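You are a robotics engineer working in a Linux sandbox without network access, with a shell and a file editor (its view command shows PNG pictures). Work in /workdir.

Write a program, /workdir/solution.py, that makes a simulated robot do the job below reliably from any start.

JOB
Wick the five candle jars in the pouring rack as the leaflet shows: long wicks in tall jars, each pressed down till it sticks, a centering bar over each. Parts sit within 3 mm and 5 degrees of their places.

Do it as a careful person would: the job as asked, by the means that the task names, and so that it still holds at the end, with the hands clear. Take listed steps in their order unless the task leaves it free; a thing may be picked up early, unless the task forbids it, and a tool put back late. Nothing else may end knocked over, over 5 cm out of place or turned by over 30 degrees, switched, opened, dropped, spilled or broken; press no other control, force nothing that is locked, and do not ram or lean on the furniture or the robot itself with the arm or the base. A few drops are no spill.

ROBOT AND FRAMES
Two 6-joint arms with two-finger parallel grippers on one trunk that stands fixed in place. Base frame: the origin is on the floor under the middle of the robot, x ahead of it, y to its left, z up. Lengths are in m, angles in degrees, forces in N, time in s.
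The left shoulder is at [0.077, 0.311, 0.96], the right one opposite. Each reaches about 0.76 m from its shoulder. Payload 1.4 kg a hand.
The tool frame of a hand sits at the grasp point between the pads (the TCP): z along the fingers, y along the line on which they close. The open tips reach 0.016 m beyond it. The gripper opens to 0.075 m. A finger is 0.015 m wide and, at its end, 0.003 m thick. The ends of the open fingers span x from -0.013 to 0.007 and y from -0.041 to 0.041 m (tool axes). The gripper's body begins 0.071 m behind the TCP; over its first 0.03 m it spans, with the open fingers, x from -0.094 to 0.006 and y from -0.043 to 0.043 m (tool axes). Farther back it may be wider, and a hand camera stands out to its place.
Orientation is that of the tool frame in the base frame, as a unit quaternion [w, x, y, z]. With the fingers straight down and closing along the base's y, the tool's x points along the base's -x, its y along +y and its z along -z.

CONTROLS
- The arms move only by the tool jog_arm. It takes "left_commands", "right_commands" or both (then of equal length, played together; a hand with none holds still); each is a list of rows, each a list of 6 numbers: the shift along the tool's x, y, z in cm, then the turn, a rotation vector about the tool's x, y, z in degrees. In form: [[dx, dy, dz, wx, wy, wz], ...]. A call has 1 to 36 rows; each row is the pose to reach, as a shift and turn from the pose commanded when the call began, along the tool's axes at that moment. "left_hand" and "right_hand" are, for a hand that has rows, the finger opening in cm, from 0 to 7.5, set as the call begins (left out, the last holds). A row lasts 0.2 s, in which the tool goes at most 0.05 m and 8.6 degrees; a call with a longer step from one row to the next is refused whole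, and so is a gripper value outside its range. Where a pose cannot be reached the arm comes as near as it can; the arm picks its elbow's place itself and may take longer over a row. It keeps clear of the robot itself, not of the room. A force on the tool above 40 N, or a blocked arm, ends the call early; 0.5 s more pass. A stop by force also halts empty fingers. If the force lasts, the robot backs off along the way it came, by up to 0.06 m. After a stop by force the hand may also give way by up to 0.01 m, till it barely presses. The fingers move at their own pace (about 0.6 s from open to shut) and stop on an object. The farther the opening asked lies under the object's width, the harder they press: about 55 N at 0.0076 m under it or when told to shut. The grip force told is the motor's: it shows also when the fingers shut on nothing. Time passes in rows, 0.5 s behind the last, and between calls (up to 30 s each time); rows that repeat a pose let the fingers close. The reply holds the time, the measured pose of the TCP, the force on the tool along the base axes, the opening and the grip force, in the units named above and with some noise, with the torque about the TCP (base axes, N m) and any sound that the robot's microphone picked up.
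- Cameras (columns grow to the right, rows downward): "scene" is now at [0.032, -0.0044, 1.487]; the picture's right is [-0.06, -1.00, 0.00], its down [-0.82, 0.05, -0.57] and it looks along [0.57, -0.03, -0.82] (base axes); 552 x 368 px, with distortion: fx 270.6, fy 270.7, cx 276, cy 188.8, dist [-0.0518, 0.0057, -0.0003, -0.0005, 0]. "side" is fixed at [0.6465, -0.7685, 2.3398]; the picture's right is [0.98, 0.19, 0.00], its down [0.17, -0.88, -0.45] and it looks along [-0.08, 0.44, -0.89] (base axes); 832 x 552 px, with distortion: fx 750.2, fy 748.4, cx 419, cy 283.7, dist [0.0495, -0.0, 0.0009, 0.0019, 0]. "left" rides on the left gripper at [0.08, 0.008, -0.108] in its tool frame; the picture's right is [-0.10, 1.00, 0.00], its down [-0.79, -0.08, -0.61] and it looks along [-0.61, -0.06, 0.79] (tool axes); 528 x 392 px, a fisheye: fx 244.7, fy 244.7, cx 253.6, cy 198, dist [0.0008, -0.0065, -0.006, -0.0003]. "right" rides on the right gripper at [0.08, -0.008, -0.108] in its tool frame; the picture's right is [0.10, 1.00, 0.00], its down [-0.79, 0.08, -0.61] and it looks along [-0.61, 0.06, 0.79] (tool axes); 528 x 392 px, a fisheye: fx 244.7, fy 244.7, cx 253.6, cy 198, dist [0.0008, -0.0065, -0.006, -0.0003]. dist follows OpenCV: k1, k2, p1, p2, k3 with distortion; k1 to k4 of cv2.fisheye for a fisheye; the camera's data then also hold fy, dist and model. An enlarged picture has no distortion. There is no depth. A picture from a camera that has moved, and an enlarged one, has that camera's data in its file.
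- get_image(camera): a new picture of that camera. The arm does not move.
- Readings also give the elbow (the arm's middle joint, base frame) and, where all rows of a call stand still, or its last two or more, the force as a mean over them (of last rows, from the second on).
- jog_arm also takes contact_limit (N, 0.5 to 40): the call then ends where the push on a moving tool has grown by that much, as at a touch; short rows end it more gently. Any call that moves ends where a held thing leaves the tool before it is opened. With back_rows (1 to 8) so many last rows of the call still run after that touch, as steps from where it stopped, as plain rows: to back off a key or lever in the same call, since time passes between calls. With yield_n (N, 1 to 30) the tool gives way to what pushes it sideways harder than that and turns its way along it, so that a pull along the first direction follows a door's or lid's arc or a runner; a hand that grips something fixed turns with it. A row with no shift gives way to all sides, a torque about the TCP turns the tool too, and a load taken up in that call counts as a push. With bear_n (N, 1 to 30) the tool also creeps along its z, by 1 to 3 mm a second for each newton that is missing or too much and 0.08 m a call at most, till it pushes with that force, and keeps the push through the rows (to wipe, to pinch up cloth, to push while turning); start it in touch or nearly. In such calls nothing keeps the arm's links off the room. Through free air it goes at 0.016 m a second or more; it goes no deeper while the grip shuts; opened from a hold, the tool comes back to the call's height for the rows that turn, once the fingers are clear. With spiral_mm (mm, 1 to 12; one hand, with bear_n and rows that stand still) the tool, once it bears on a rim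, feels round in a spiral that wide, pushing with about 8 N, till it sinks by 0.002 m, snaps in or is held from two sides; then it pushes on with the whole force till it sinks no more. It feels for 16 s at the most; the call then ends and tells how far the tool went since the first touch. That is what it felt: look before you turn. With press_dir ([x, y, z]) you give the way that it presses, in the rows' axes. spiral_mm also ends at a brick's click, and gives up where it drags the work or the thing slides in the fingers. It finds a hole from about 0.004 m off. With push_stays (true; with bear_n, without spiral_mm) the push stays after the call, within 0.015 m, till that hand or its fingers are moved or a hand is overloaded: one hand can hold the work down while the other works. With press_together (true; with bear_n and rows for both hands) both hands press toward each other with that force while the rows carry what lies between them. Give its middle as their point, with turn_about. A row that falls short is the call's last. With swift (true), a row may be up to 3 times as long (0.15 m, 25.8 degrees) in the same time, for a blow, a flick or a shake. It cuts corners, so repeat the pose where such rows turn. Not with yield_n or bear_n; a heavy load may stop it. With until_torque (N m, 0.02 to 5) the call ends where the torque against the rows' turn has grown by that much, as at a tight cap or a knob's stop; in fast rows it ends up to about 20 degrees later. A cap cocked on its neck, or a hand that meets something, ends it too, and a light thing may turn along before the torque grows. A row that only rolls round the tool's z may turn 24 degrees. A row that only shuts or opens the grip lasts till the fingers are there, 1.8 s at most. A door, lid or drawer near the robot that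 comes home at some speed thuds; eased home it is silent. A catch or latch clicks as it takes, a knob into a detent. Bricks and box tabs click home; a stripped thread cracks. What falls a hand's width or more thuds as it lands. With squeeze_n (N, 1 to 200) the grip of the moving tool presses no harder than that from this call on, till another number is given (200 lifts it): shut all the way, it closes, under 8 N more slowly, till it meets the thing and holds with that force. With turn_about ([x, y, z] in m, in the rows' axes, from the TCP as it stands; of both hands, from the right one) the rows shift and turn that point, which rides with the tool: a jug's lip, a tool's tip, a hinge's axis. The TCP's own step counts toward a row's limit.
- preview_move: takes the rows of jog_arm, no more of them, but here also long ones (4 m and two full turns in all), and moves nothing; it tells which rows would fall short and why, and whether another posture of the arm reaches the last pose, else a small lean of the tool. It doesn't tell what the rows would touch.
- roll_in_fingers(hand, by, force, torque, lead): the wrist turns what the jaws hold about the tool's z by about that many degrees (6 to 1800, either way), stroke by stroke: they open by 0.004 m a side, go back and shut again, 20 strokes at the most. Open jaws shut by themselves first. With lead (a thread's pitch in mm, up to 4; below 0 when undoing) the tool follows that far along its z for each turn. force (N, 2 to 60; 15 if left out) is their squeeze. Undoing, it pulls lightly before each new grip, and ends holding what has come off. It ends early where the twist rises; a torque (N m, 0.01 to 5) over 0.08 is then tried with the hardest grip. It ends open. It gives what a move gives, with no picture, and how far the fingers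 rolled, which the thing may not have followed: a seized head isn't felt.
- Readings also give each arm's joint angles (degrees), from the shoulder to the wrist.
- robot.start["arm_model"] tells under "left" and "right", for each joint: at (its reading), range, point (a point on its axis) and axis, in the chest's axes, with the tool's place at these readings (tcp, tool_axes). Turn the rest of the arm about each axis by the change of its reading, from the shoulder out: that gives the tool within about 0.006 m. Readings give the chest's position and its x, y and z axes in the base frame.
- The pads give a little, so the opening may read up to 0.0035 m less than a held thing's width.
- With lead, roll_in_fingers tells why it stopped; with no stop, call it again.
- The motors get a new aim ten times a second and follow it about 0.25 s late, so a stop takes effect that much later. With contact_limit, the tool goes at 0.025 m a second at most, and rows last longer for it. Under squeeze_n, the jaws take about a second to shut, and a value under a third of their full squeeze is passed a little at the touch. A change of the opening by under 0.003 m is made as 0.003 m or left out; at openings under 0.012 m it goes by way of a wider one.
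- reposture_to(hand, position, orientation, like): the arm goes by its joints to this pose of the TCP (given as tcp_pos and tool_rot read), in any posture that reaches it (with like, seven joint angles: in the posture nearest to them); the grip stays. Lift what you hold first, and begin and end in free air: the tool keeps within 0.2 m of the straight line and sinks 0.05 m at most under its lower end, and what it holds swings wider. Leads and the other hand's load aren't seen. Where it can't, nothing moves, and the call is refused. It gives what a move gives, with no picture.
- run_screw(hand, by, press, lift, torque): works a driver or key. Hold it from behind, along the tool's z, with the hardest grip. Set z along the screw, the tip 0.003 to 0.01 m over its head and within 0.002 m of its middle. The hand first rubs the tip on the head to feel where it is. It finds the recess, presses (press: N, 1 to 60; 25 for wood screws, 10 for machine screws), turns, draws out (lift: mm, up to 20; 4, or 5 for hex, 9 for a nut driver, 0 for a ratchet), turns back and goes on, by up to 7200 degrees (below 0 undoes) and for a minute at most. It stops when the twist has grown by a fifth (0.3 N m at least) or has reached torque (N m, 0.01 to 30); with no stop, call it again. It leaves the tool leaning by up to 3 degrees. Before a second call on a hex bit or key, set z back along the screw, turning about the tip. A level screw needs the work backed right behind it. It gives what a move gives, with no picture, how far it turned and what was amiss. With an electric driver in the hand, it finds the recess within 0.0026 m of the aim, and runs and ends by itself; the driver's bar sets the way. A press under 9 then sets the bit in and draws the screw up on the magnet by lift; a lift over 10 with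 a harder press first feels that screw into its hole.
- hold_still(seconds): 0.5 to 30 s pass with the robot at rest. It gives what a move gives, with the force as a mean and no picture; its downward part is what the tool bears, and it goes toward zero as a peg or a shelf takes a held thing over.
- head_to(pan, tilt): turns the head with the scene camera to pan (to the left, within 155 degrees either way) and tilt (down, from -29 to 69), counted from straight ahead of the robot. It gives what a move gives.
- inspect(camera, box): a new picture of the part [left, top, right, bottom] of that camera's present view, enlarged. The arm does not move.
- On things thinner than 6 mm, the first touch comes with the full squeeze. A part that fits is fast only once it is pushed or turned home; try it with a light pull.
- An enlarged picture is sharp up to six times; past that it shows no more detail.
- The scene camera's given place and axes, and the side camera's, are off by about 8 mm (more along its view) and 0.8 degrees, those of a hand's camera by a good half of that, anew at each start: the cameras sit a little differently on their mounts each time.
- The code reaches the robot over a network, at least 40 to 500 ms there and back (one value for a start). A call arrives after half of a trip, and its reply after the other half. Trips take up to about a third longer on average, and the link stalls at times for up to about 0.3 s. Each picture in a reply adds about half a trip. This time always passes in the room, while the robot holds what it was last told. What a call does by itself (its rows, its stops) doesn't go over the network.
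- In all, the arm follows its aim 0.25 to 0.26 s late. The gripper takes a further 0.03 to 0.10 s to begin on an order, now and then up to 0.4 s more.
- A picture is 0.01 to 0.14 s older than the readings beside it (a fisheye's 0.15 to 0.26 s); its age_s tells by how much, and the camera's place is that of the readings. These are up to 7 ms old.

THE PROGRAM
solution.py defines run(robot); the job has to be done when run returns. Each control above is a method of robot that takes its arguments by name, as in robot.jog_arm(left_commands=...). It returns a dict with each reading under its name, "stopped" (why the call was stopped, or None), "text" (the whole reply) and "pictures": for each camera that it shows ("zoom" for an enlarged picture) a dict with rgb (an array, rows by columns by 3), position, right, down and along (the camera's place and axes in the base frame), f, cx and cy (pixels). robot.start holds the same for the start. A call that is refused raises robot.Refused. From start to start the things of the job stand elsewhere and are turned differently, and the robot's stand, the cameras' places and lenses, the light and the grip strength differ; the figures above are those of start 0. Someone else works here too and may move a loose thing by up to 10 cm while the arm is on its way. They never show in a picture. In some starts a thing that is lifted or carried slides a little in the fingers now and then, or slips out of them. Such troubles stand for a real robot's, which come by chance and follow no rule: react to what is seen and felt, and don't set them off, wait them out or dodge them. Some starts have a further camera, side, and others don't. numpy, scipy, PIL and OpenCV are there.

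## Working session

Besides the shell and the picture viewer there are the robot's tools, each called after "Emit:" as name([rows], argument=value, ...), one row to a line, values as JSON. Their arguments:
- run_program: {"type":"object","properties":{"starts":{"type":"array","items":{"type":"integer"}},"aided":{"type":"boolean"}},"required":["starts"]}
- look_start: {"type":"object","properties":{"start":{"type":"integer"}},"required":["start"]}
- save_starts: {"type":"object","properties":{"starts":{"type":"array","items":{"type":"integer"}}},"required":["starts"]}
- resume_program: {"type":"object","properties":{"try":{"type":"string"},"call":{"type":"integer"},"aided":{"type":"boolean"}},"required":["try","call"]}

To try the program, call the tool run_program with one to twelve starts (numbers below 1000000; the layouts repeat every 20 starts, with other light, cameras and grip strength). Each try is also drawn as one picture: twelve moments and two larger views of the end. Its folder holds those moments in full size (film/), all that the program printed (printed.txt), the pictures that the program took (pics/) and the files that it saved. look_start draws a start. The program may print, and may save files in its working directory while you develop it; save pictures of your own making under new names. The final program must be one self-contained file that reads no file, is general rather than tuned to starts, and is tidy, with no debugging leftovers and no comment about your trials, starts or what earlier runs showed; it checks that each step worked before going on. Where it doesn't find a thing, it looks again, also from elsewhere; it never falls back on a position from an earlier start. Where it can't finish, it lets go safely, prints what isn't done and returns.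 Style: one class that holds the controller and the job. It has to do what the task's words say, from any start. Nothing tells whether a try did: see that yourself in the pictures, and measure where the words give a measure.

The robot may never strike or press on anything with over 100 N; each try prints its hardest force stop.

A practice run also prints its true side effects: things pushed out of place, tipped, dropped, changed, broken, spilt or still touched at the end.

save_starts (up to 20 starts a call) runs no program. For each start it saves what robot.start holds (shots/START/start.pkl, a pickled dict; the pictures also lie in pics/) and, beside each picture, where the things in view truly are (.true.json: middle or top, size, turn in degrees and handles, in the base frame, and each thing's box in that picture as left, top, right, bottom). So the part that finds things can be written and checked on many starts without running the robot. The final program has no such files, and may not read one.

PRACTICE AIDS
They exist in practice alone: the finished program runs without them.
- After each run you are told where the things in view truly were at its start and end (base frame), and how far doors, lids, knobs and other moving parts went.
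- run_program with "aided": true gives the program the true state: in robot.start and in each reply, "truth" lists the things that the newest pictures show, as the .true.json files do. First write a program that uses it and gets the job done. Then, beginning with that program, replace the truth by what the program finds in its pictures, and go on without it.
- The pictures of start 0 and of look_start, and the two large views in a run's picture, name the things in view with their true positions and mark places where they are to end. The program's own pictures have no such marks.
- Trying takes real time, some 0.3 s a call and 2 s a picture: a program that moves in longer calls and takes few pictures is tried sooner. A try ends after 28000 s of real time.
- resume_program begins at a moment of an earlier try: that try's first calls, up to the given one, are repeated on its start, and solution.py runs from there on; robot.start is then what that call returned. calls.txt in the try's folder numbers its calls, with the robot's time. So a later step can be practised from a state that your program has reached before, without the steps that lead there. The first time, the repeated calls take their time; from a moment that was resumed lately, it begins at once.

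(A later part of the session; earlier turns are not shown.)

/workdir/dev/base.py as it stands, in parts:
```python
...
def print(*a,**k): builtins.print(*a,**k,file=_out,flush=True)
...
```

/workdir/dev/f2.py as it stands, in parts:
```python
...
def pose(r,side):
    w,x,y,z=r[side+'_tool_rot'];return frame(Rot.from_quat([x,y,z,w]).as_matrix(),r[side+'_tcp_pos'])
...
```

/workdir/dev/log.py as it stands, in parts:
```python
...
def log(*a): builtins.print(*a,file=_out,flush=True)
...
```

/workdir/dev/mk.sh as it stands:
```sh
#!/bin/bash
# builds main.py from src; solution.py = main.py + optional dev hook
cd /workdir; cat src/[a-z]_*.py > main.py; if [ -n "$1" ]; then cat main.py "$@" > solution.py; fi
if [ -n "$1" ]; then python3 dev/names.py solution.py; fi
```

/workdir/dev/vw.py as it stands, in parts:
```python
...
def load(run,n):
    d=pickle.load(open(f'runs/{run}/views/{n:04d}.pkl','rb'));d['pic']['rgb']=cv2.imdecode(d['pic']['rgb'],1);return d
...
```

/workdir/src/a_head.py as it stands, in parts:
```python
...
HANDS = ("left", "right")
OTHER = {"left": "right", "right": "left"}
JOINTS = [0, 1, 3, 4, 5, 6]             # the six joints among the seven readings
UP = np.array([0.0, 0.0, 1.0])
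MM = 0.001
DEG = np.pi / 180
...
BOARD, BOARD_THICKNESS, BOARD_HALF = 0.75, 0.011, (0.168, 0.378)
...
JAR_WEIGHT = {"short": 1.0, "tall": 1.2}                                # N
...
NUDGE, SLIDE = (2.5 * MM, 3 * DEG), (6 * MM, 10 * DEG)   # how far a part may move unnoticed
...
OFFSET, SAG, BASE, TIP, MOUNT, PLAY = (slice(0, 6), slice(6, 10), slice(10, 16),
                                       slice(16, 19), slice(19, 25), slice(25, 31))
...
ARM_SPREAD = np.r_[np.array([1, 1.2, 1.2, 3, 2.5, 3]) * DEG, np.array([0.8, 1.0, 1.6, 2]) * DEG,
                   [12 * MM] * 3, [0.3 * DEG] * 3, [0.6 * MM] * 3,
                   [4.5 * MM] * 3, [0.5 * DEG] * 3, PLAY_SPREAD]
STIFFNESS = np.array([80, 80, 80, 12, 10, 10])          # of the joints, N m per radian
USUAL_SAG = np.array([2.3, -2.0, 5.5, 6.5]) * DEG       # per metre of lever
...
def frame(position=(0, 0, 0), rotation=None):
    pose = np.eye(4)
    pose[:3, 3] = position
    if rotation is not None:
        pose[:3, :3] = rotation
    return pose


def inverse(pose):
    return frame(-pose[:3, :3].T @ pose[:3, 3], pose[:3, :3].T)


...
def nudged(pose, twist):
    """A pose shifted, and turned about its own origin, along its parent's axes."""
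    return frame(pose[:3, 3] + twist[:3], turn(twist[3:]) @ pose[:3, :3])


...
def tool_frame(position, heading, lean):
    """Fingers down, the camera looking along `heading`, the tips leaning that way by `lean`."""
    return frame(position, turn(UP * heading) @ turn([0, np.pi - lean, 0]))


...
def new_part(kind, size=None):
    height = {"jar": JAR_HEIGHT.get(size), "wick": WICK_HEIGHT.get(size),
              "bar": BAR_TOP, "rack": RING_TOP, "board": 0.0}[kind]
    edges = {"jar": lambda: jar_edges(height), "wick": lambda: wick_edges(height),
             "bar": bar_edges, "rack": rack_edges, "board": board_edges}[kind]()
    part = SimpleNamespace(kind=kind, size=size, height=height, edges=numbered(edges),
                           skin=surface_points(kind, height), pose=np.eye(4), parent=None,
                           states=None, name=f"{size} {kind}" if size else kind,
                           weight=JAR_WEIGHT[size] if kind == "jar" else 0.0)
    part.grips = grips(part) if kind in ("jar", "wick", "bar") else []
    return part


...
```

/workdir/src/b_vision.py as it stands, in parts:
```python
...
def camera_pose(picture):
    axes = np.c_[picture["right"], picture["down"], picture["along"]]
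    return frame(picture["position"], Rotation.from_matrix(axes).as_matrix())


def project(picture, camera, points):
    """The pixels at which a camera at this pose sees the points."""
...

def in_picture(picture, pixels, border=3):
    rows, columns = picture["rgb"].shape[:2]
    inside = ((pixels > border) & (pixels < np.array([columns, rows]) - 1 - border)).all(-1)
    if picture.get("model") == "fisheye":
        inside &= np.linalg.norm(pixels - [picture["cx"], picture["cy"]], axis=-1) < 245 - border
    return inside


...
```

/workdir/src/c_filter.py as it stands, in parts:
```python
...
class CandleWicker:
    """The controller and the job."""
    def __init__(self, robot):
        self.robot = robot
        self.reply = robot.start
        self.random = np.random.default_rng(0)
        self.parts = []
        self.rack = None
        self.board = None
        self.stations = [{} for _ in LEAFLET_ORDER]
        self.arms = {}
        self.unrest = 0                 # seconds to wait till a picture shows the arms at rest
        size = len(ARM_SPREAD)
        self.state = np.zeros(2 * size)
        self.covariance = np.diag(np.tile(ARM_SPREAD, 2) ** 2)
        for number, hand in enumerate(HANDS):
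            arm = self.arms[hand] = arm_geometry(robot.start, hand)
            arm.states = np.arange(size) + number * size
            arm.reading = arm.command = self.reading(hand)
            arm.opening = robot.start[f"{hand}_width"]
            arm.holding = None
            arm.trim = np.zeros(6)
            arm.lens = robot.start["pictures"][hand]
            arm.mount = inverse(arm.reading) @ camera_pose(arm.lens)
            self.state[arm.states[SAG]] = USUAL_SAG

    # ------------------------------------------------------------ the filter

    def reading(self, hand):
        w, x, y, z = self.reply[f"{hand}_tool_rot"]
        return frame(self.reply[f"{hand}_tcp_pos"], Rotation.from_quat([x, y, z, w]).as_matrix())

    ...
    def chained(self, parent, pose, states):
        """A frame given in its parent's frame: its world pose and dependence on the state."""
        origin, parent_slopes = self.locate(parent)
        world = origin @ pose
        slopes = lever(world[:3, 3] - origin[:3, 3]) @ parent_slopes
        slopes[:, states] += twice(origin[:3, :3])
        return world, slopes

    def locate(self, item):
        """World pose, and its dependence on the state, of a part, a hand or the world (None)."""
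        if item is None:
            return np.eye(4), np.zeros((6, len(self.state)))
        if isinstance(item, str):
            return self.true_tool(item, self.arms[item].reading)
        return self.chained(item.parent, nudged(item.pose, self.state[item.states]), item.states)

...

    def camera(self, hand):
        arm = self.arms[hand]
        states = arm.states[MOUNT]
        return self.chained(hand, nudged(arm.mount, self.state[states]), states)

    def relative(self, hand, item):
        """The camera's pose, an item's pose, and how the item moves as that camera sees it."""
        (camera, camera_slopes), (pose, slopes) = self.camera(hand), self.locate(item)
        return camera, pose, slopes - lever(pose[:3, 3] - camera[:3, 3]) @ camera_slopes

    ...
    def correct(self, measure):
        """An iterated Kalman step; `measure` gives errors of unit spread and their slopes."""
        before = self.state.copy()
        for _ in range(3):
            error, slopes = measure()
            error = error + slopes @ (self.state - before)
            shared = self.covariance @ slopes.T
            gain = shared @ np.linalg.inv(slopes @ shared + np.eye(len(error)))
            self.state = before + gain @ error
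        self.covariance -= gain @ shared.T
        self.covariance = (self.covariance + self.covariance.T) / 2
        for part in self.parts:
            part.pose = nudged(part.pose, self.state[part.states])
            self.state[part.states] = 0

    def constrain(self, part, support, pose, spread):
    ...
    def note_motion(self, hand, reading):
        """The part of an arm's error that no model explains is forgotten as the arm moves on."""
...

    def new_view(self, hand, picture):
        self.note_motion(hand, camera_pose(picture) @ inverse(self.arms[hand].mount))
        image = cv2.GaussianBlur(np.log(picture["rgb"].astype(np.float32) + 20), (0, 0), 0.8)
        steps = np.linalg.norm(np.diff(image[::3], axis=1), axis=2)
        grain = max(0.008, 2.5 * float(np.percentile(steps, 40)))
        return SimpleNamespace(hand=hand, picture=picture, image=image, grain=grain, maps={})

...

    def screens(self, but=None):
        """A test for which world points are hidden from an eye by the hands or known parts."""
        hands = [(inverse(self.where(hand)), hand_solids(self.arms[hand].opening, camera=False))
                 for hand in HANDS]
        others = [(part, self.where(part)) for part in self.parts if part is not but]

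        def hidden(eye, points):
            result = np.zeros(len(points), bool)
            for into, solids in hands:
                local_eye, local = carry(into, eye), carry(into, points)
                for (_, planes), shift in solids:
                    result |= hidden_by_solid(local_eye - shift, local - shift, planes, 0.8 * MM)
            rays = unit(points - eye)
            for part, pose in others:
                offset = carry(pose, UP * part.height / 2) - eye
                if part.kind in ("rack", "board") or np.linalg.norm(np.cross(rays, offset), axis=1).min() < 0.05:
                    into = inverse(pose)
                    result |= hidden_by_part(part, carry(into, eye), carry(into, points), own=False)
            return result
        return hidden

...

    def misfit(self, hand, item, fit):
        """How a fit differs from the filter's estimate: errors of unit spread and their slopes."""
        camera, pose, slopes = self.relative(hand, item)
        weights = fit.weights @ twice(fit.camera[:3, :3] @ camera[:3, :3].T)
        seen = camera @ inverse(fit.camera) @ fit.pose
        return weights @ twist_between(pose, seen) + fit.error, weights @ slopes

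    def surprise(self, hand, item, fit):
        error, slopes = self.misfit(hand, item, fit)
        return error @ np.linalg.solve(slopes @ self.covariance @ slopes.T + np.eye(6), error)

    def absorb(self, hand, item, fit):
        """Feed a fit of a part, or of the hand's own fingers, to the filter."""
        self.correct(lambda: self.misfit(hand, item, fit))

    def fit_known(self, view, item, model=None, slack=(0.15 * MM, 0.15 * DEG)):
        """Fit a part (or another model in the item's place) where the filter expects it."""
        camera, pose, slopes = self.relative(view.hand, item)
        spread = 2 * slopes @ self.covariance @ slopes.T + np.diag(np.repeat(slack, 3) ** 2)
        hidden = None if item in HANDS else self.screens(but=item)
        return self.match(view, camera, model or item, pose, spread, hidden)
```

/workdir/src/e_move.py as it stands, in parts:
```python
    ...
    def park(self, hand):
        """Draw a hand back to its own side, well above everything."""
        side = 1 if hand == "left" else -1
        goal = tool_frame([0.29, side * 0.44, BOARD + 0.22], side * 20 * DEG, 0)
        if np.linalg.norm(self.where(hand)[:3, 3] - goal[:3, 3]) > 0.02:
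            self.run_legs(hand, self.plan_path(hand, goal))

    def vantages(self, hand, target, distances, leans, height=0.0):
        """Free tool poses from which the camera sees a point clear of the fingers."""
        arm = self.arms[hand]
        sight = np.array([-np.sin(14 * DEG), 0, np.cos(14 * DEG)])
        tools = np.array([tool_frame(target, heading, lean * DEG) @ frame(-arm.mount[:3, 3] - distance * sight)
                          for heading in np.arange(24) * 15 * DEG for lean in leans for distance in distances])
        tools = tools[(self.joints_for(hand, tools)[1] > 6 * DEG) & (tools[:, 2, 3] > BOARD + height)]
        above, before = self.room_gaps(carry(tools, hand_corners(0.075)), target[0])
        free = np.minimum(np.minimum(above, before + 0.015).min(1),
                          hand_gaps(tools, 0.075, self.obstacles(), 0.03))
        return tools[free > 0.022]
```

View /workdir/v/a.png

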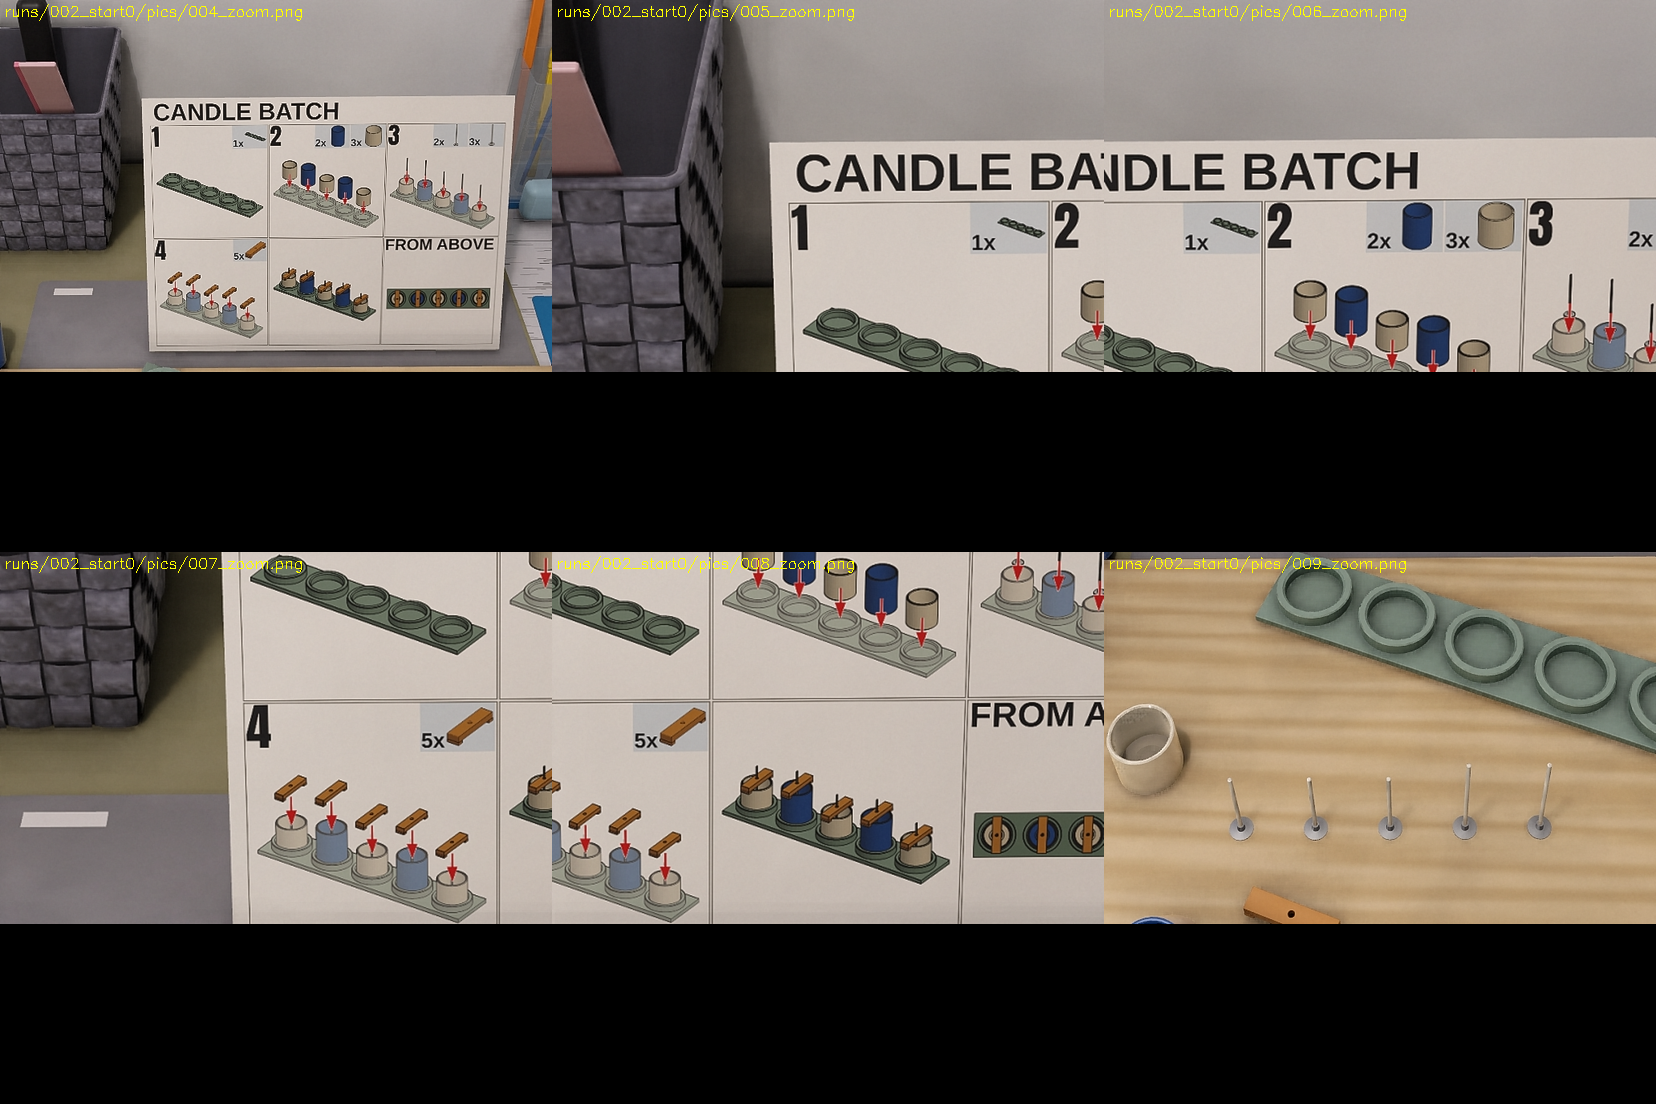

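```bash
cd /workdir && sed -n 645,922p runs/011_start11/out.txt | grep -v "rack:\|view " | cut -c1-175 | awk 'NR>28' | grep -v "^    jog" | head -150
```

```text
      tall wick: True q0.94/s2/v0.63 d (1.2 -0.3 -0.1) (-0.2 -0.0 0.0) now (303.7 6.4 771.1) t0.5 y-90.0
  insert left tall wick 1 [605s]
  travel left  [605s]
      tall jar: True q0.79/s1/v0.87 d (-0.0 -0.1 -0.0) (-0.0 -0.0 0.0) now (503.4 96.7 758.0) t0.3 y-113.7
      tall wick: True q0.79/s12/v0.65 d (-0.1 -0.4 1.1) (0.8 -0.2 1.0) now (504.6 96.0 844.6) t0.8 y81.2
  post_watch right   [621s]
  travel right  [621s]
      err (-0.0 -0.8 -1.1) (0.1 0.3 0.3) push trim (0.0 0.0 0.0)
      tall jar: True q0.80/s1/v0.87 d (-0.0 0.0 -0.0) (-0.0 -0.0 -0.0) now (503.5 96.6 758.0) t0.2 y-113.7
      tall wick: True q0.85/s6/v0.65 d (-0.1 -0.2 0.7) (0.3 -0.1 0.4) now (501.9 97.4 830.3) t1.0 y81.7
      tall jar: True q0.75/s4/v0.81 q0.76/s0/v0.81 d (-0.0 -0.0 0.1) (-0.1 0.0 -0.1) now (503.4 96.5 758.0) t0.2 y-113.9
      tall wick: True q0.69/s20/v0.79 q0.74/s1/v0.79 d (0.1 0.2 -1.4) (-0.8 0.1 0.3) now (502.0 97.7 828.9) t1.1 y82.1
      err (0.3 -0.4 1.3) (-0.5 0.2 0.5) push trim (0.0 0.0 0.0)
      tall jar: True q0.81/s31/v0.86 q0.81/s1/v0.86 d (-0.1 -0.1 -0.0) (0.0 -0.0 -0.1) now (503.3 96.5 758.0) t0.2 y-113.6
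      tall wick: True q0.75/s4/v0.63 d (-0.0 -0.0 0.1) (0.0 0.0 -0.2) now (504.2 97.1 828.2) t0.6 y81.1
      tall jar: True q0.74/s2/v0.80 q0.76/s0/v0.80 d (-0.0 -0.0 0.0) (-0.0 0.0 0.1) now (503.3 96.5 758.0) t0.3 y-113.6
      tall wick: True q0.65/s6/v0.79 q0.76/s1/v0.79 d (-0.5 -0.0 0.6) (0.1 -2.3 0.0) now (503.8 97.1 828.8) t1.8 y81.1
      err (0.7 0.5 0.7) (-0.0 -0.6 0.1) push trim (0.0 0.0 0.0)
      err (-0.2 0.1 0.5) (0.1 0.3 0.0) push trim (-0.3 -0.2 0.0)
      err (0.2 -0.4 3.6) (0.1 0.2 0.0) push 0.0 trim (-0.3 -0.2 0.0)
      err (-2.1 1.4 -4.8) (0.6 0.8 0.1) push 2.0 trim (-0.4 -0.1 0.0)
      tall jar: True q0.83/s0/v0.85 d (-0.0 0.0 -0.0) (-0.0 0.0 -0.0) now (503.3 96.5 758.0) t0.3 y-113.6
      tall wick: True q0.80/s15/v0.62 q0.84/s1/v0.64 d (0.6 -0.0 -0.2) (-0.5 1.9 -4.2) now (500.0 98.6 822.5) t3.2 y76.6
      tall jar: True q0.80/s3/v0.81 d (0.0 -0.0 -0.0) (-0.0 0.0 -0.1) now (503.4 96.6 758.0) t0.3 y-114.2
      tall wick: True q0.77/s5/v0.79 d (-0.0 -0.0 0.4) (-0.1 0.2 2.2) now (500.0 98.6 822.8) t3.4 y78.8
      err (0.5 0.6 -3.1) (-0.3 1.3 -0.1) push 0.0 trim (-0.4 -0.1 0.0)
      tall jar: True q0.82/s1/v0.85 d (-0.1 0.0 0.0) (0.0 -0.0 0.2) now (503.3 96.5 758.0) t0.3 y-114.2
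      tall wick: True q0.75/s2/v0.63 q0.81/s1/v0.63 d (-0.0 -0.1 0.1) (-0.0 0.1 -0.4) now (502.4 98.8 817.7) t1.7 y80.0
      tall jar: True q0.72/s1/v0.81 q0.76/s0/v0.81 d (0.0 -0.0 -0.0) (-0.0 0.0 -0.0) now (503.3 96.5 758.0) t0.3 y-114.4
      tall wick: True q0.74/s2/v0.57 q0.75/s1/v0.57 d (-0.0 0.1 -0.3) (-0.0 0.0 0.6) now (502.4 98.9 817.3) t1.7 y80.7
      err (-1.3 0.7 -2.4) (-0.3 0.6 0.1) push 0.0 trim (-0.6 -0.3 0.0)
      tall jar: True q0.83/s0/v0.82 d (-0.0 0.0 0.0) (0.0 -0.0 0.0) now (503.3 96.5 758.0) t0.3 y-114.2
      tall wick: True q0.83/s4/v0.63 d (0.0 -0.0 0.1) (-0.0 0.2 -0.9) now (501.4 97.6 791.5) t1.1 y79.8
      tall jar: True q0.73/s2/v0.80 q0.78/s1/v0.80 d (-0.0 0.0 -0.0) (-0.0 0.0 -0.0) now (503.3 96.5 758.0) t0.3 y-114.3
      tall wick: None q0.71/s1/v0.23 d (0.0 0.0 0.0) (0.0 0.0 0.0) now (501.4 97.6 791.5) t1.2 y79.8
      err (1.3 0.4 3.1) (-0.1 -0.3 -0.0) push 0.0 trim (-0.1 -0.6 0.0)
      err (-1.9 2.5 -4.7) (0.6 0.4 -0.1) push 2.0 trim (-0.7 -0.7 0.0)
      tall jar: True q0.85/s1/v0.80 d (-0.0 0.0 0.0) (0.0 0.0 -0.0) now (503.2 96.5 758.0) t0.3 y-114.4
      tall wick: True q0.82/s0/v0.64 d (0.0 -0.0 0.0) (0.0 0.0 -0.1) now (501.3 100.5 770.6) t0.9 y80.5
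      tall jar: True q0.71/s0/v0.80 q0.75/s1/v0.81 d (0.0 -0.0 0.0) (-0.0 -0.0 0.0) now (503.2 96.5 758.0) t0.3 y-114.4
      tall wick: None - d (0.0 0.0 0.0) (0.0 0.0 0.0) now (501.2 100.5 770.6) t0.9 y80.5
      err (-0.4 0.2 0.2) (0.1 0.0 0.1) push 0.0 trim (-0.7 -0.7 0.0)
      tall jar: True q0.87/s0/v0.78 d (-0.0 -0.0 -0.0) (0.0 -0.0 0.0) now (503.2 96.5 758.0) t0.3 y-114.4
      tall wick: True q0.81/s0/v0.55 d (0.0 0.0 0.0) (0.0 0.0 -0.1) now (502.6 98.5 768.2) t0.5 y80.7
      tall jar: True q0.73/s1/v0.80 q0.75/s1/v0.80 d (0.0 -0.0 -0.0) (-0.0 -0.0 -0.0) now (503.2 96.5 758.0) t0.3 y-114.4
      tall wick: None - d (0.0 0.0 0.0) (0.0 0.0 0.0) now (502.6 98.5 768.2) t0.5 y80.7
      err (0.5 -0.0 2.7) (0.1 -0.2 -0.0) push 0.0 trim (-0.5 -0.8 0.0)
      tall jar: True q0.85/s10/v0.75 d (0.2 0.0 -0.0) (0.0 0.0 -0.1) now (503.4 96.5 758.0) t0.4 y-114.5
      tall wick: True q0.81/s4/v0.50 d (-0.1 -0.1 -0.1) (-0.0 0.0 0.1) now (503.4 97.2 765.7) t0.2 y80.8
      tall jar: True q0.71/s0/v0.81 q0.74/s0/v0.81 d (0.0 -0.0 0.0) (-0.0 0.0 0.0) now (503.4 96.5 758.0) t0.4 y-114.5
      tall wick: None - d (0.0 0.0 0.0) (0.0 0.0 0.0) now (503.4 97.2 765.7) t0.2 y80.8
      err (0.0 -0.2 0.2) (0.1 -0.4 0.0) push 2.0 trim (-0.7 -0.8 0.0)
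      tall jar: True q0.86/s2/v0.75 d (0.1 0.0 -0.0) (0.0 -0.0 0.1) now (503.5 96.5 758.0) t0.3 y-114.4
      tall wick: True q0.83/s3/v0.49 d (0.0 -0.1 -0.1) (-0.0 -0.0 0.1) now (503.6 97.0 764.0) t0.2 y80.9
      tall jar: True q0.73/s0/v0.78 q0.74/s1/v0.79 d (0.0 -0.0 -0.0) (-0.0 -0.0 0.0) now (503.5 96.5 758.0) t0.3 y-114.3
      tall wick: None - d (0.0 0.0 0.0) (0.0 0.0 0.0) now (503.6 97.0 764.0) t0.2 y80.9
 PRESS 3
      err (-0.6 -0.4 -0.0) (0.2 -0.2 0.0) push 3 trim (-0.7 -0.8 0.0)
      tall jar: True q0.86/s1/v0.75 d (0.0 0.0 0.0) (0.0 -0.0 0.0) now (503.5 96.5 758.0) t0.3 y-114.3
      tall wick: True q0.79/s1/v0.49 d (0.0 -0.1 -0.0) (0.0 -0.0 0.0) now (503.4 97.0 764.0) t0.3 y81.0
      tall jar: True q0.76/s0/v0.78 d (-0.0 0.0 -0.0) (-0.0 0.0 0.1) now (503.5 96.5 758.0) t0.3 y-114.2
      tall wick: None - d (0.0 0.0 0.0) (0.0 0.0 0.0) now (503.4 97.0 764.0) t0.3 y81.0
   TRUTH {'name': 'tall candle jar', 'centre': [0.503, 0.097, 0.792], 'yaw': -115.0, 'tilt': 0, 'foot_top_z': [0.758, 0.825]}
   TRUTH {'name': 'long wick', 'centre': [0.503, 0.097, 0.811], 'yaw': 82.0, 'tilt': 0, 'foot_top_z': [0.765, 0.857]}
      err (-0.3 -0.7 1.0) (0.0 -0.1 0.2) push 0.5 trim (-0.7 -0.8 0.0)
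      err (0.9 -2.8 1.3) (-0.6 -0.4 0.1) push -1.5 trim (-0.7 -0.8 0.0)
      tall jar: True q0.86/s4/v0.74 d (-0.0 0.0 0.1) (-0.0 -0.0 0.0) now (503.5 96.5 758.0) t0.3 y-114.1
      tall wick: True q0.80/s0/v0.46 d (0.0 -0.0 0.0) (0.0 0.0 -0.0) now (504.6 94.3 767.1) t0.4 y80.9
      tall jar: True q0.74/s0/v0.80 q0.76/s1/v0.80 d (0.0 -0.0 -0.0) (-0.0 0.0 -0.0) now (503.5 96.5 758.0) t0.3 y-114.1
      tall wick: None - d (0.0 0.0 0.0) (0.0 0.0 0.0) now (504.6 94.3 767.1) t0.4 y80.9
   TRUTH {'name': 'tall candle jar', 'centre': [0.503, 0.097, 0.792], 'yaw': -115.0, 'tilt': 0, 'foot_top_z': [0.758, 0.825]}
   TRUTH {'name': 'long wick', 'centre': [0.504, 0.095, 0.814], 'yaw': 82.0, 'tilt': 1, 'foot_top_z': [0.767, 0.86]}
      err (-0.4 -1.4 0.7) (-0.2 -0.2 0.1) push 1 trim (-0.7 -0.8 0.0)
 PRESS 6
      err (-0.8 -0.1 -1.5) (0.2 -0.3 -0.0) push 6 trim (-0.7 -0.8 0.0)
      tall jar: True q0.77/s25/v0.74 q0.83/s1/v0.75 d (0.0 0.2 -0.1) (0.0 0.0 -0.7) now (503.5 96.7 758.0) t0.4 y-114.8
      tall wick: False q0.47/s3/v0.44 q0.35/s16/v0.35 d (0.0 0.0 0.0) (0.0 0.0 0.0) now (503.2 96.1 763.0) t0.2 y80.9
      tall jar: True q0.75/s5/v0.78 q0.77/s1/v0.78 d (-0.0 0.0 -0.0) (-0.0 -0.0 -0.4) now (503.5 96.7 757.9) t0.3 y-115.3
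      tall wick: None - d (0.0 0.0 0.0) (0.0 0.0 0.0) now (503.2 95.9 763.4) t0.2 y80.9
   TRUTH {'name': 'tall candle jar', 'centre': [0.504, 0.097, 0.792], 'yaw': -116.0, 'tilt': 0, 'foot_top_z': [0.758, 0.825]}
   TRUTH {'name': 'long wick', 'centre': [0.503, 0.097, 0.811], 'yaw': 92.0, 'tilt': 1, 'foot_top_z': [0.765, 0.857]}
      err (-0.2 -1.7 1.8) (-0.4 -0.5 0.1) push 0.5 trim (-0.7 -0.8 0.0)
      err (0.2 -2.8 1.4) (-0.6 -0.5 0.0) push -1.5 trim (-0.7 -0.8 0.0)
      tall jar: True q0.86/s8/v0.75 d (0.0 0.1 0.1) (-0.0 -0.0 -0.0) now (503.5 96.7 758.0) t0.3 y-115.3
      tall wick: True q0.51/s2/v0.45 q0.86/s1/v0.46 d (0.2 1.6 0.9) (1.5 -0.4 -0.0) now (504.1 96.3 767.9) t1.2 y80.8
      tall jar: True q0.71/s1/v0.80 q0.74/s0/v0.80 d (0.0 -0.0 -0.0) (0.0 -0.0 -0.0) now (503.5 96.7 758.0) t0.3 y-115.4
      tall wick: None - d (0.0 0.0 0.0) (0.0 0.0 0.0) now (504.1 96.3 767.9) t1.2 y80.8
   TRUTH {'name': 'tall candle jar', 'centre': [0.504, 0.097, 0.792], 'yaw': -116.0, 'tilt': 0, 'foot_top_z': [0.758, 0.825]}
   TRUTH {'name': 'long wick', 'centre': [0.504, 0.096, 0.813], 'yaw': 92.0, 'tilt': 1, 'foot_top_z': [0.767, 0.86]}
      err (-0.5 -1.2 1.1) (0.6 -0.4 0.0) push 1 trim (-0.7 -0.8 0.0)
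 PRESS 10
      err (-1.2 0.6 -1.9) (0.7 -0.1 -0.3) push 10 trim (-0.7 -0.8 0.0)
      tall jar: True q0.57/s7/v0.74 q0.86/s3/v0.73 d (-0.9 2.8 -2.9) (0.5 0.3 -0.0) now (502.7 99.5 755.1) t0.7 y-115.4
      tall wick: True q0.80/s36/v0.53 q0.84/s0/v0.49 d (0.1 0.5 0.1) (-1.3 0.4 2.3) now (502.6 99.4 762.0) t0.9 y82.8
      tall jar: True q0.48/s11/v0.77 q0.77/s3/v0.74 d (-0.2 -2.9 3.0) (-0.5 -0.2 0.0) now (502.4 96.6 758.2) t0.5 y-115.4
      tall wick: None - d (0.0 0.0 0.0) (0.0 0.0 0.0) now (502.6 99.4 762.1) t0.9 y82.8
   TRUTH {'name': 'tall candle jar', 'centre': [0.504, 0.097, 0.792], 'yaw': -116.0, 'tilt': 0, 'foot_top_z': [0.758, 0.825]}
   TRUTH {'name': 'long wick', 'centre': [0.503, 0.097, 0.811], 'yaw': 95.0, 'tilt': 1, 'foot_top_z': [0.765, 0.857]}
      err (-0.7 -0.6 3.9) (-0.8 -0.0 0.4) push 0.5 trim (-0.7 -0.8 0.0)
      err (-0.7 -2.4 3.0) (-0.7 -0.1 0.1) push -1.5 trim (-0.7 -0.8 0.0)
      tall jar: True q0.84/s2/v0.72 d (0.6 0.1 -0.1) (0.0 -0.1 0.9) now (503.1 96.3 758.2) t0.3 y-114.5
      tall wick: True q0.78/s10/v0.47 d (0.0 0.2 0.1) (1.5 -0.3 -1.0) now (501.7 94.8 769.9) t0.9 y79.8
      tall jar: True q0.75/s0/v0.80 q0.76/s0/v0.80 d (0.0 -0.0 -0.0) (0.0 0.0 0.1) now (503.1 96.3 758.2) t0.4 y-114.4
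      tall wick: None - d (0.0 0.0 0.0) (0.0 0.0 0.0) now (501.7 94.8 769.9) t0.9 y79.8
   TRUTH {'name': 'tall candle jar', 'centre': [0.504, 0.097, 0.792], 'yaw': -116.0, 'tilt': 0, 'foot_top_z': [0.758, 0.825]}
   TRUTH {'name': 'long wick', 'centre': [0.502, 0.095, 0.815], 'yaw': 93.0, 'tilt': 1, 'foot_top_z': [0.769, 0.861]}
      err (-0.8 -0.9 1.0) (0.1 -0.3 -0.1) push 1 trim (-0.7 -0.8 0.0)
 PRESS 15
       TEXT heard: snap
      err (-1.9 0.4 -4.5) (0.7 0.4 -0.1) push 15 trim (-0.7 -0.8 0.0)
      tall jar: True q0.61/s17/v0.73 q0.88/s6/v0.72 d (-2.3 3.3 -4.8) (0.7 0.5 -0.0) now (500.8 99.6 753.4) t0.9 y-114.5
      tall wick: True q0.80/s35/v0.50 q0.83/s1/v0.37 d (0.2 0.5 -0.4) (1.8 -0.5 0.0) now (500.8 99.2 759.1) t2.7 y80.6
      tall jar: True q0.24/s3/v0.75 q0.78/s6/v0.73 d (3.6 -3.0 3.9) (-0.7 -0.7 -0.0) now (504.4 96.5 757.4) t0.2 y-114.6
      tall wick: None - d (0.0 0.0 0.0) (0.0 0.0 0.0) now (500.8 99.1 759.2) t2.7 y80.6
   TRUTH {'name': 'tall candle jar', 'centre': [0.503, 0.097, 0.792], 'yaw': -115.0, 'tilt': 0, 'foot_top_z': [0.758, 0.825]}
   TRUTH {'name': 'long wick', 'centre': [0.503, 0.096, 0.81], 'yaw': 92.0, 'tilt': 1, 'foot_top_z': [0.763, 0.856]}
      err (-0.9 -0.6 0.5) (0.6 -0.1 -0.2) push 0.5 trim (-0.7 -0.8 0.0)
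      err (-0.4 -1.5 0.8) (0.2 0.1 0.1) push -1.5 trim (-0.7 -0.8 0.0)
      tall jar: True q0.57/s8/v0.74 q0.88/s3/v0.75 d (-1.2 -1.1 4.2) (-1.0 1.2 -0.0) now (503.4 95.7 761.7) t1.7 y-114.5
      tall wick: True q0.85/s12/v0.52 d (-0.0 0.4 -0.4) (0.1 0.0 0.2) now (503.6 95.7 767.1) t0.7 y80.8
      tall jar: True q0.71/s2/v0.82 q0.76/s0/v0.82 d (0.1 0.0 -0.3) (-0.0 0.1 -0.5) now (503.4 95.7 761.5) t1.8 y-115.0
      tall wick: None - d (0.0 0.0 0.0) (0.0 0.0 0.0) now (503.6 95.7 767.0) t0.7 y80.9
   TRUTH {'name': 'tall candle jar', 'centre': [0.504, 0.097, 0.795], 'yaw': -114.0, 'tilt': 1, 'foot_top_z': [0.762, 0.829]}
   TRUTH {'name': 'long wick', 'centre': [0.504, 0.097, 0.813], 'yaw': 92.0, 'tilt': 1, 'foot_top_z': [0.767, 0.859]}
      err (-0.6 -0.6 -0.5) (0.2 0.2 -0.1) push 1 trim (-0.7 -0.8 0.0)
      err (-0.4 -0.2 0.4) (0.1 0.1 -0.0) push 0.2 trim (-0.7 -0.8 0.0)
  release left  [829s]
      err (-1.5 0.8 -4.7) (0.2 0.4 0.1) push trim (-0.7 -0.8 0.0)
      tall jar: True q0.51/s15/v0.82 q0.88/s2/v0.83 d (-0.7 1.0 -3.1) (1.0 -0.9 -0.0) now (502.6 96.7 758.6) t0.4 y-115.6
      tall wick: True q0.82/s2/v1.00 d (-0.2 1.3 0.5) (-0.1 -0.1 -0.0) now (502.7 96.9 764.1) t0.3 y80.8
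      tall jar: True q0.74/s1/v0.80 q0.78/s0/v0.80 d (0.0 0.1 -0.3) (0.0 -0.1 0.2) now (502.6 96.7 758.3) t0.4 y-115.4
      tall wick: True q0.71/s2/v0.28 q0.81/s1/v0.28 d (-1.7 0.1 0.2) (0.9 -2.4 -0.0) now (501.0 97.0 764.3) t2.4 y80.8
   TRUTH {'name': 'tall candle jar', 'centre': [0.502, 0.097, 0.792], 'yaw': -114.0, 'tilt': 0, 'foot_top_z': [0.758, 0.825]}
   TRUTH {'name': 'long wick', 'centre': [0.502, 0.097, 0.81], 'yaw': 93.0, 'tilt': 0, 'foot_top_z': [0.764, 0.856]}
CHECKPOINT bar call 350
```

```bash
cd /workdir && export OMP_NUM_THREADS=1 && cp -r src /tmp/src_bak1 && python3 - <<'E'
import re
def sub(p,a,b,n=1):
    s=open(p).read();assert s.count(a)>=1,(p,a);s=s.replace(a,b) if n==0 else s.replace(a,b,n);open(p,'w').write(s)
p='src/c_filter.py'
sub(p,'''        self.arms = {}
        self.unrest = 0                 # seconds to wait till a picture shows the arms at rest
        size = len(ARM_SPREAD)
        self.state = np.zeros(2 * size)
        self.covariance = np.diag(np.tile(ARM_SPREAD, 2) ** 2)
''','''        self.arms = {}
        self.eyes = {}
        self.unrest = 0                 # seconds to wait till a picture shows the arms at rest
        size = len(ARM_SPREAD)
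        self.state = np.zeros(2 * size + 6)
        self.covariance = np.diag(np.r_[ARM_SPREAD, ARM_SPREAD, HEAD_SPREAD] ** 2)
''')
sub(p,'''            arm.lens = robot.start["pictures"][hand]
            arm.mount = inverse(arm.reading) @ camera_pose(arm.lens)
            self.state[arm.states[SAG]] = USUAL_SAG
''','''            self.state[arm.states[SAG]] = USUAL_SAG
            lens = robot.start["pictures"][hand]
            self.eyes[hand] = SimpleNamespace(lens=lens, parent=hand, states=arm.states[MOUNT],
                                              mount=inverse(arm.reading) @ camera_pose(lens))
        self.eyes[HEAD] = SimpleNamespace(lens=None, parent=None, states=np.arange(6) + 2 * size,
                                          mount=None)
''')
sub(p,'''    def camera(self, hand):
        arm = self.arms[hand]
        states = arm.states[MOUNT]
        return self.chained(hand, nudged(arm.mount, self.state[states]), states)

    def relative(self, hand, item):''','''    def camera(self, name):
        eye = self.eyes[name]
        return self.chained(eye.parent, nudged(eye.mount, self.state[eye.states]), eye.states)

    def relative(self, eye, item):''')
sub(p,"(camera, camera_slopes), (pose, slopes) = self.camera(hand), self.locate(item)","(camera, camera_slopes), (pose, slopes) = self.camera(eye), self.locate(item)")
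sub(p,'''            part.pose = nudged(part.pose, self.state[part.states])
            self.state[part.states] = 0
''','''            twist, axis = self.state[part.states], part.pose[:3, 2]
            twist[3:] -= part.round * axis * (axis @ twist[3:])
            part.pose = nudged(part.pose, twist)
            self.state[part.states] = 0
''')
s=open(p).read()
a=s.index("    def new_view(");b=s.index("    def screens(")
s=s[:a]+'''    def new_view(self, eye, picture):
        if eye in HANDS:
            self.note_motion(eye, camera_pose(picture) @ inverse(self.eyes[eye].mount))
        image = cv2.GaussianBlur(np.log(picture["rgb"].astype(np.float32) + 20), (0, 0), 0.8)
        steps = np.linalg.norm(np.diff(image[::3], axis=1), axis=2)
        grain = max(0.008, 2.5 * float(np.percentile(steps, 40)))
        return SimpleNamespace(eye=eye, picture=picture, image=image, grain=grain, maps={})

    def enlarge(self, eye, low, high):
        time.sleep(self.unrest)
        self.unrest = 0
        box = [int(side) for side in (*low, *high)]
        return self.robot.inspect(camera=eye, box=box)["pictures"]["zoom"]

    def look(self, hand, points):
        """A picture from a hand, enlarged to show the given world points."""
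        lens = self.eyes[hand].lens
        pixels = project(lens, self.camera(hand)[0], points)
        low = np.array([lens["cx"], lens["cy"]]) - [205, 185]
        high = np.minimum(low + [410, 370], picture_size(lens) - 1)
        pixels = np.clip(pixels, low, high)
        half = np.maximum(np.ptp(pixels, axis=0) / 2 + 8, 40)
        middle = np.clip((pixels.min(0) + pixels.max(0)) / 2, low + 40, high - 40)
        return self.new_view(hand, self.enlarge(hand, np.maximum(middle - half, low),
                                                np.minimum(middle + half, high)))

    def turn_head(self):
        """Turn the head to the bench, where it stays."""
        self.robot.head_to(pan=0, tilt=60)
        self.robot.hold_still(seconds=0.5)
        eye = self.eyes[HEAD]
        eye.lens = self.robot.get_image(camera=HEAD)["pictures"][HEAD]
        eye.mount = camera_pose(eye.lens)

    def overview(self, points, zoom):
        """A picture from the head that shows the given world points, joined from enlarged ones."""
        lens = self.eyes[HEAD].lens
        pixels, size = project(lens, self.camera(HEAD)[0], points), picture_size(lens)
        low, high = np.maximum(pixels.min(0), 3), np.minimum(pixels.max(0), size - 4)
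        counts = np.ceil((high - low) / (size[0] / zoom)).astype(int)
        step = (high - low) / counts
        centre = (np.array([lens["cx"], lens["cy"]]) - low) * zoom
        joined = np.zeros((*((high - low) * zoom).astype(int)[::-1], 3), np.uint8)
        for corner in low + step * np.array(list(np.ndindex(*counts))):
            tile = self.enlarge(HEAD, corner - 3, corner + step + 3)
            scale = lens["f"] * zoom / tile["f"]
            placing = np.c_[scale * np.eye(2), centre - scale * np.array([tile["cx"], tile["cy"]])]
            inside = cv2.warpAffine(np.ones(tile["rgb"].shape[:2], np.float32), placing, joined.shape[1::-1])
            joined[inside > 0.999] = cv2.warpAffine(tile["rgb"], placing, joined.shape[1::-1], None,
                                                    cv2.INTER_CUBIC, cv2.BORDER_REPLICATE)[inside > 0.999]
        return self.new_view(HEAD, dict(tile, rgb=joined, f=lens["f"] * zoom, cx=centre[0], cy=centre[1]))

'''+s[b:]
s=s.replace("def misfit(self, hand, item, fit)","def misfit(self, eye, item, fit)").replace("self.relative(hand, item)","self.relative(eye, item)")
s=s.replace("def surprise(self, hand, item, fit)","def surprise(self, eye, item, fit)").replace("self.misfit(hand, item, fit)","self.misfit(eye, item, fit)").replace("def absorb(self, hand, item, fit)","def absorb(self, eye, item, fit)")
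s=s.replace("view.hand","view.eye")
open(p,'w').write(s)
sub('src/d_track.py',"view.hand","view.eye",0)
sub('src/e_move.py',"frame(-arm.mount[:3, 3] - distance * sight)","frame(-self.eyes[hand].mount[:3, 3] - distance * sight)")
sub('src/e_move.py','''        arm = self.arms[hand]
        sight = np''','''        sight = np''')
sub('src/e_move.py',"tool_frame([0.29, side * 0.44, BOARD + 0.22], side * 20 * DEG, 0)","tool_frame([0.26, side * 0.48, BOARD + 0.23], side * 35 * DEG, 0)")
sub('src/g_handle.py',"self.arms[hand].mount","self.eyes[hand].mount")
p='src/a_head.py'
sub(p,'''OTHER = {"left": "right", "right": "left"}
''','''OTHER = {"left": "right", "right": "left"}
HEAD = "scene"
''')
sub(p,'''STIFFNESS = ''','''HEAD_SPREAD = np.array([10 * MM, 8 * MM, 12 * MM] + [0.8 * DEG] * 3)
STIFFNESS = ''')
sub(p,'''                           weight=JAR_WEIGHT[size] if kind == "jar" else 0.0)''','''                           weight=JAR_WEIGHT[size] if kind == "jar" else 0.0,
                           round=kind in ("jar", "wick"), play=NUDGE, lost=False)''')
p='src/b_vision.py'
sub(p,'''def in_picture(picture, pixels, border=3):
    rows, columns = picture["rgb"].shape[:2]
    inside = ((pixels > border) & (pixels < np.array([columns, rows]) - 1 - border)).all(-1)
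    if picture.get("model") == "fisheye":
        inside &= np.linalg.norm(pixels - [picture["cx"], picture["cy"]], axis=-1) < 245 - border
    return inside
''','''def picture_size(picture):
    return np.array(picture["rgb"].shape[1::-1])


def in_picture(picture, pixels):
    return ((pixels > 3) & (pixels < picture_size(picture) - 4)).all(-1)
''')
E
cat > dev/h4.py <<'E'

def run(robot):
    import pickle
    s=CandleWicker(robot);pickle.dump(robot.start,open('start.pkl','wb'));out={}
    tiles=[];en=s.enlarge
    def e2(*a):
        t=en(*a);tiles.append((a,t['rgb'].shape,t['f'],t['cx'],t['cy'],t['position'],t['along']));return t
    s.enlarge=e2
    for h in HANDS:s.park(h)
    s.turn_head()
    T={tuple(t['centre']):t for t in robot.start['truth']}
    r=robot.get_image(camera='scene');out['truth']=r['truth']
    zone=np.array(list(itertools.product((.1,.82),(-.62,.62),(BOARD,))))
    out['wide']=s.overview(zone,2).picture
    c=np.mean([t['centre'] for t in r['truth'] if 'wick' in t['name']],0)+[.083,-.04,0]
    zone=np.array(list(itertools.product(c[0]+np.array([-.27,.26]),c[1]+np.array([-.48,.48]),(BOARD,BOARD+.06))))
    out['close']=s.overview(zone,4).picture;out['lens']=s.eyes[HEAD].lens;out['tiles']=tiles;out['reply']={k:v for k,v in s.reply.items() if k!='pictures'}
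    pickle.dump(out,open('out.pkl','wb'))
E
bash dev/mk.sh dev/h4.py; python3 - <<'E'
import pickle
for s in range(20):
    st=pickle.load(open(f'/workdir/shots/{s}/start.pkl','rb'));print(st['head pan, tilt'],st['left_tcp_pos'],st['right_tcp_pos'],list(st['pictures']),end=' | ' if s%2==0 else '\n')
E
```

```text
no attr press_wick 1436
[-3.3, 55.0] [0.2617, 0.4656, 0.9673] [0.308, -0.1296, 0.9689] ['scene', 'right', 'left', 'side'] | Traceback (most recent call last):
  File "<stdin>", line 3, in <module>
KeyError: 'head pan, tilt'
```

```bash
cd /workdir && python3 - <<'E'
import pickle,numpy as np
for s in range(20):
    st=pickle.load(open(f'/workdir/shots/{s}/start.pkl','rb'));p=st['pictures']['scene']
    print(s,st.get('head pan, tilt'),st['left_tcp_pos'],st['right_tcp_pos'],list(st['pictures']),np.round(p['position'],2),np.round(p['along'],2),p['rgb'].shape,round(p['f']),st['pictures']['left']['rgb'].shape,round(st['pictures']['left']['f']),st['chest position'])
print(list(st))
E
```

```text
0 [-3.3, 55.0] [0.2617, 0.4656, 0.9673] [0.308, -0.1296, 0.9689] ['scene', 'right', 'left', 'side'] [ 0.03 -0.    1.49] [ 0.57 -0.03 -0.82] (368, 552, 3) 271 (392, 528, 3) 245 [0.0, -0.0001, 0.96]
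1 None [0.2957, 0.1494, 0.9674] [0.348, -0.1881, 0.968] ['scene', 'right', 'left', 'side'] [-0.55  4.24  1.73] [-0.38 -0.92 -0.13] (368, 552, 3) 277 (392, 528, 3) 245 [0.0001, -0.0001, 0.96]
2 [-9.0, 63.6] [0.3062, 0.1313, 1.0007] [0.3115, -0.1189, 0.968] ['scene', 'right', 'left', 'side'] [ 0.02 -0.01  1.48] [ 0.44 -0.07 -0.9 ] (368, 552, 3) 282 (392, 528, 3) 245 [-0.0002, -0.0001, 0.9598]
3 [18.4, 61.9] [0.311, 0.2418, 0.9689] [0.2661, -0.0631, 0.9688] ['scene', 'right', 'left', 'side'] [0.02 0.02 1.48] [ 0.45  0.15 -0.88] (368, 552, 3) 248 (392, 528, 3) 245 [-0.0, 0.0, 0.9601]
4 None [0.3367, 0.3427, 0.9678] [0.2703, -0.0324, 0.9682] ['scene', 'right', 'left', 'side'] [-1.4   4.46  2.01] [-0.22 -0.96 -0.2 ] (368, 552, 3) 272 (392, 528, 3) 245 [-0.0001, 0.0, 0.9601]
5 [9.8, 56.0] [0.3306, 0.2144, 0.9684] [0.2961, -0.4035, 0.9641] ['scene', 'right', 'left', 'side'] [0.03 0.01 1.49] [ 0.55  0.1  -0.83] (368, 552, 3) 287 (392, 528, 3) 245 [-0.0002, -0.0, 0.96]
6 [10.4, 60.0] [0.2951, 0.1558, 0.9697] [0.2613, -0.0811, 1.0178] ['scene', 'right', 'left', 'side'] [0.02 0.01 1.48] [ 0.49  0.09 -0.87] (368, 552, 3) 272 (392, 528, 3) 245 [-0.0001, 0.0001, 0.9601]
7 [-0.4, 59.8] [0.3224, 0.0895, 0.9695] [0.2828, -0.176, 1.019] ['scene', 'right', 'left', 'side'] [ 0.03 -0.    1.48] [ 0.5  -0.   -0.86] (368, 552, 3) 260 (392, 528, 3) 245 [0.0001, -0.0001, 0.9599]
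8 None [0.3217, 0.2295, 0.9895] [0.3224, -0.0892, 0.9685] ['scene', 'right', 'left', 'side'] [-1.29  4.45  1.86] [-0.22 -0.96 -0.15] (368, 552, 3) 279 (392, 528, 3) 245 [-0.0, -0.0001, 0.9601]
9 [6.5, 63.6] [0.3514, 0.2651, 0.9682] [0.2672, -0.0572, 0.9679] ['scene', 'right', 'left'] [0.02 0.01 1.48] [ 0.44  0.05 -0.9 ] (368, 552, 3) 291 (392, 528, 3) 245 [0.0001, 0.0, 0.9599]
10 None [0.3356, 0.2094, 0.9682] [0.3117, -0.1197, 0.9677] ['scene', 'right', 'left', 'side'] [-1.47  4.35  2.06] [-0.22 -0.95 -0.22] (368, 552, 3) 277 (392, 528, 3) 245 [0.0002, 0.0001, 0.96]
11 [6.4, 67.0] [0.2904, 0.1629, 0.9964] [0.2664, -0.0559, 0.9693] ['scene', 'right', 'left', 'side'] [0.02 0.01 1.47] [ 0.39  0.04 -0.92] (368, 552, 3) 235 (392, 528, 3) 245 [-0.0001, 0.0001, 0.9598]
12 [9.2, 57.1] [0.3271, 0.2221, 0.9685] [0.3212, -0.0884, 0.9691] ['scene', 'right', 'left', 'side'] [0.03 0.01 1.48] [ 0.54  0.09 -0.84] (368, 552, 3) 234 (392, 528, 3) 245 [0.0, 0.0001, 0.9601]
13 [8.6, 65.1] [0.3543, 0.2496, 0.968] [0.2705, -0.0413, 0.9985] ['scene', 'right', 'left', 'side'] [0.02 0.01 1.47] [ 0.42  0.06 -0.91] (368, 552, 3) 302 (392, 528, 3) 245 [0.0002, -0.0, 0.96]
14 [11.8, 60.5] [0.3314, 0.2083, 0.9681] [0.2889, -0.4224, 0.9669] ['scene', 'right', 'left', 'side'] [0.02 0.01 1.48] [ 0.48  0.1  -0.87] (368, 552, 3) 232 (392, 528, 3) 245 [-0.0001, 0.0001, 0.96]
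15 None [0.3107, 0.122, 0.9673] [0.3028, -0.1406, 0.968] ['scene', 'right', 'left', 'side'] [-0.41  4.1   1.99] [-0.43 -0.88 -0.22] (368, 552, 3) 276 (392, 528, 3) 245 [-0.0002, 0.0003, 0.96]
16 [4.7, 56.1] [0.3294, 0.2183, 0.9681] [0.3215, -0.0913, 0.9683] ['scene', 'right', 'left', 'side'] [0.03 0.01 1.49] [ 0.56  0.05 -0.83] (368, 552, 3) 251 (392, 528, 3) 245 [0.0001, -0.0001, 0.96]
17 [-13.7, 63.9] [0.263, 0.0711, 0.9927] [0.2956, -0.1547, 1.0256] ['scene', 'right', 'left', 'side'] [ 0.02 -0.02  1.48] [ 0.43 -0.1  -0.9 ] (368, 552, 3) 290 (392, 528, 3) 245 [0.0, 0.0001, 0.9601]
18 [2.3, 60.9] [0.3156, 0.1139, 0.9968] [0.2979, -0.1535, 0.9953] ['scene', 'right', 'left', 'side'] [0.02 0.   1.48] [ 0.49  0.02 -0.87] (368, 552, 3) 246 (392, 528, 3) 245 [0.0, -0.0002, 0.9601]
19 None [0.3086, 0.1307, 1.0056] [0.295, -0.1567, 0.9972] ['scene', 'right', 'left', 'side'] [ 0.78 -0.83  1.81] [-0.47  0.68 -0.56] (368, 552, 3) 221 (392, 528, 3) 245 [-0.0, -0.0, 0.9599]
['stopped', 'text', 'clock', 'left_tcp_pos', 'left_tool_rot', 'left_contact_force', 'left_wrist_torque', 'left_width', 'left_finger_force', 'left_joint angles', 'left_elbow', 'right_tcp_pos', 'right_tool_rot', 'right_contact_force', 'right_wrist_torque', 'right_width', 'right_finger_force', 'right_joint angles', 'right_elbow', 'chest position', 'chest axes', 'pictures', 'arm_model']
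```

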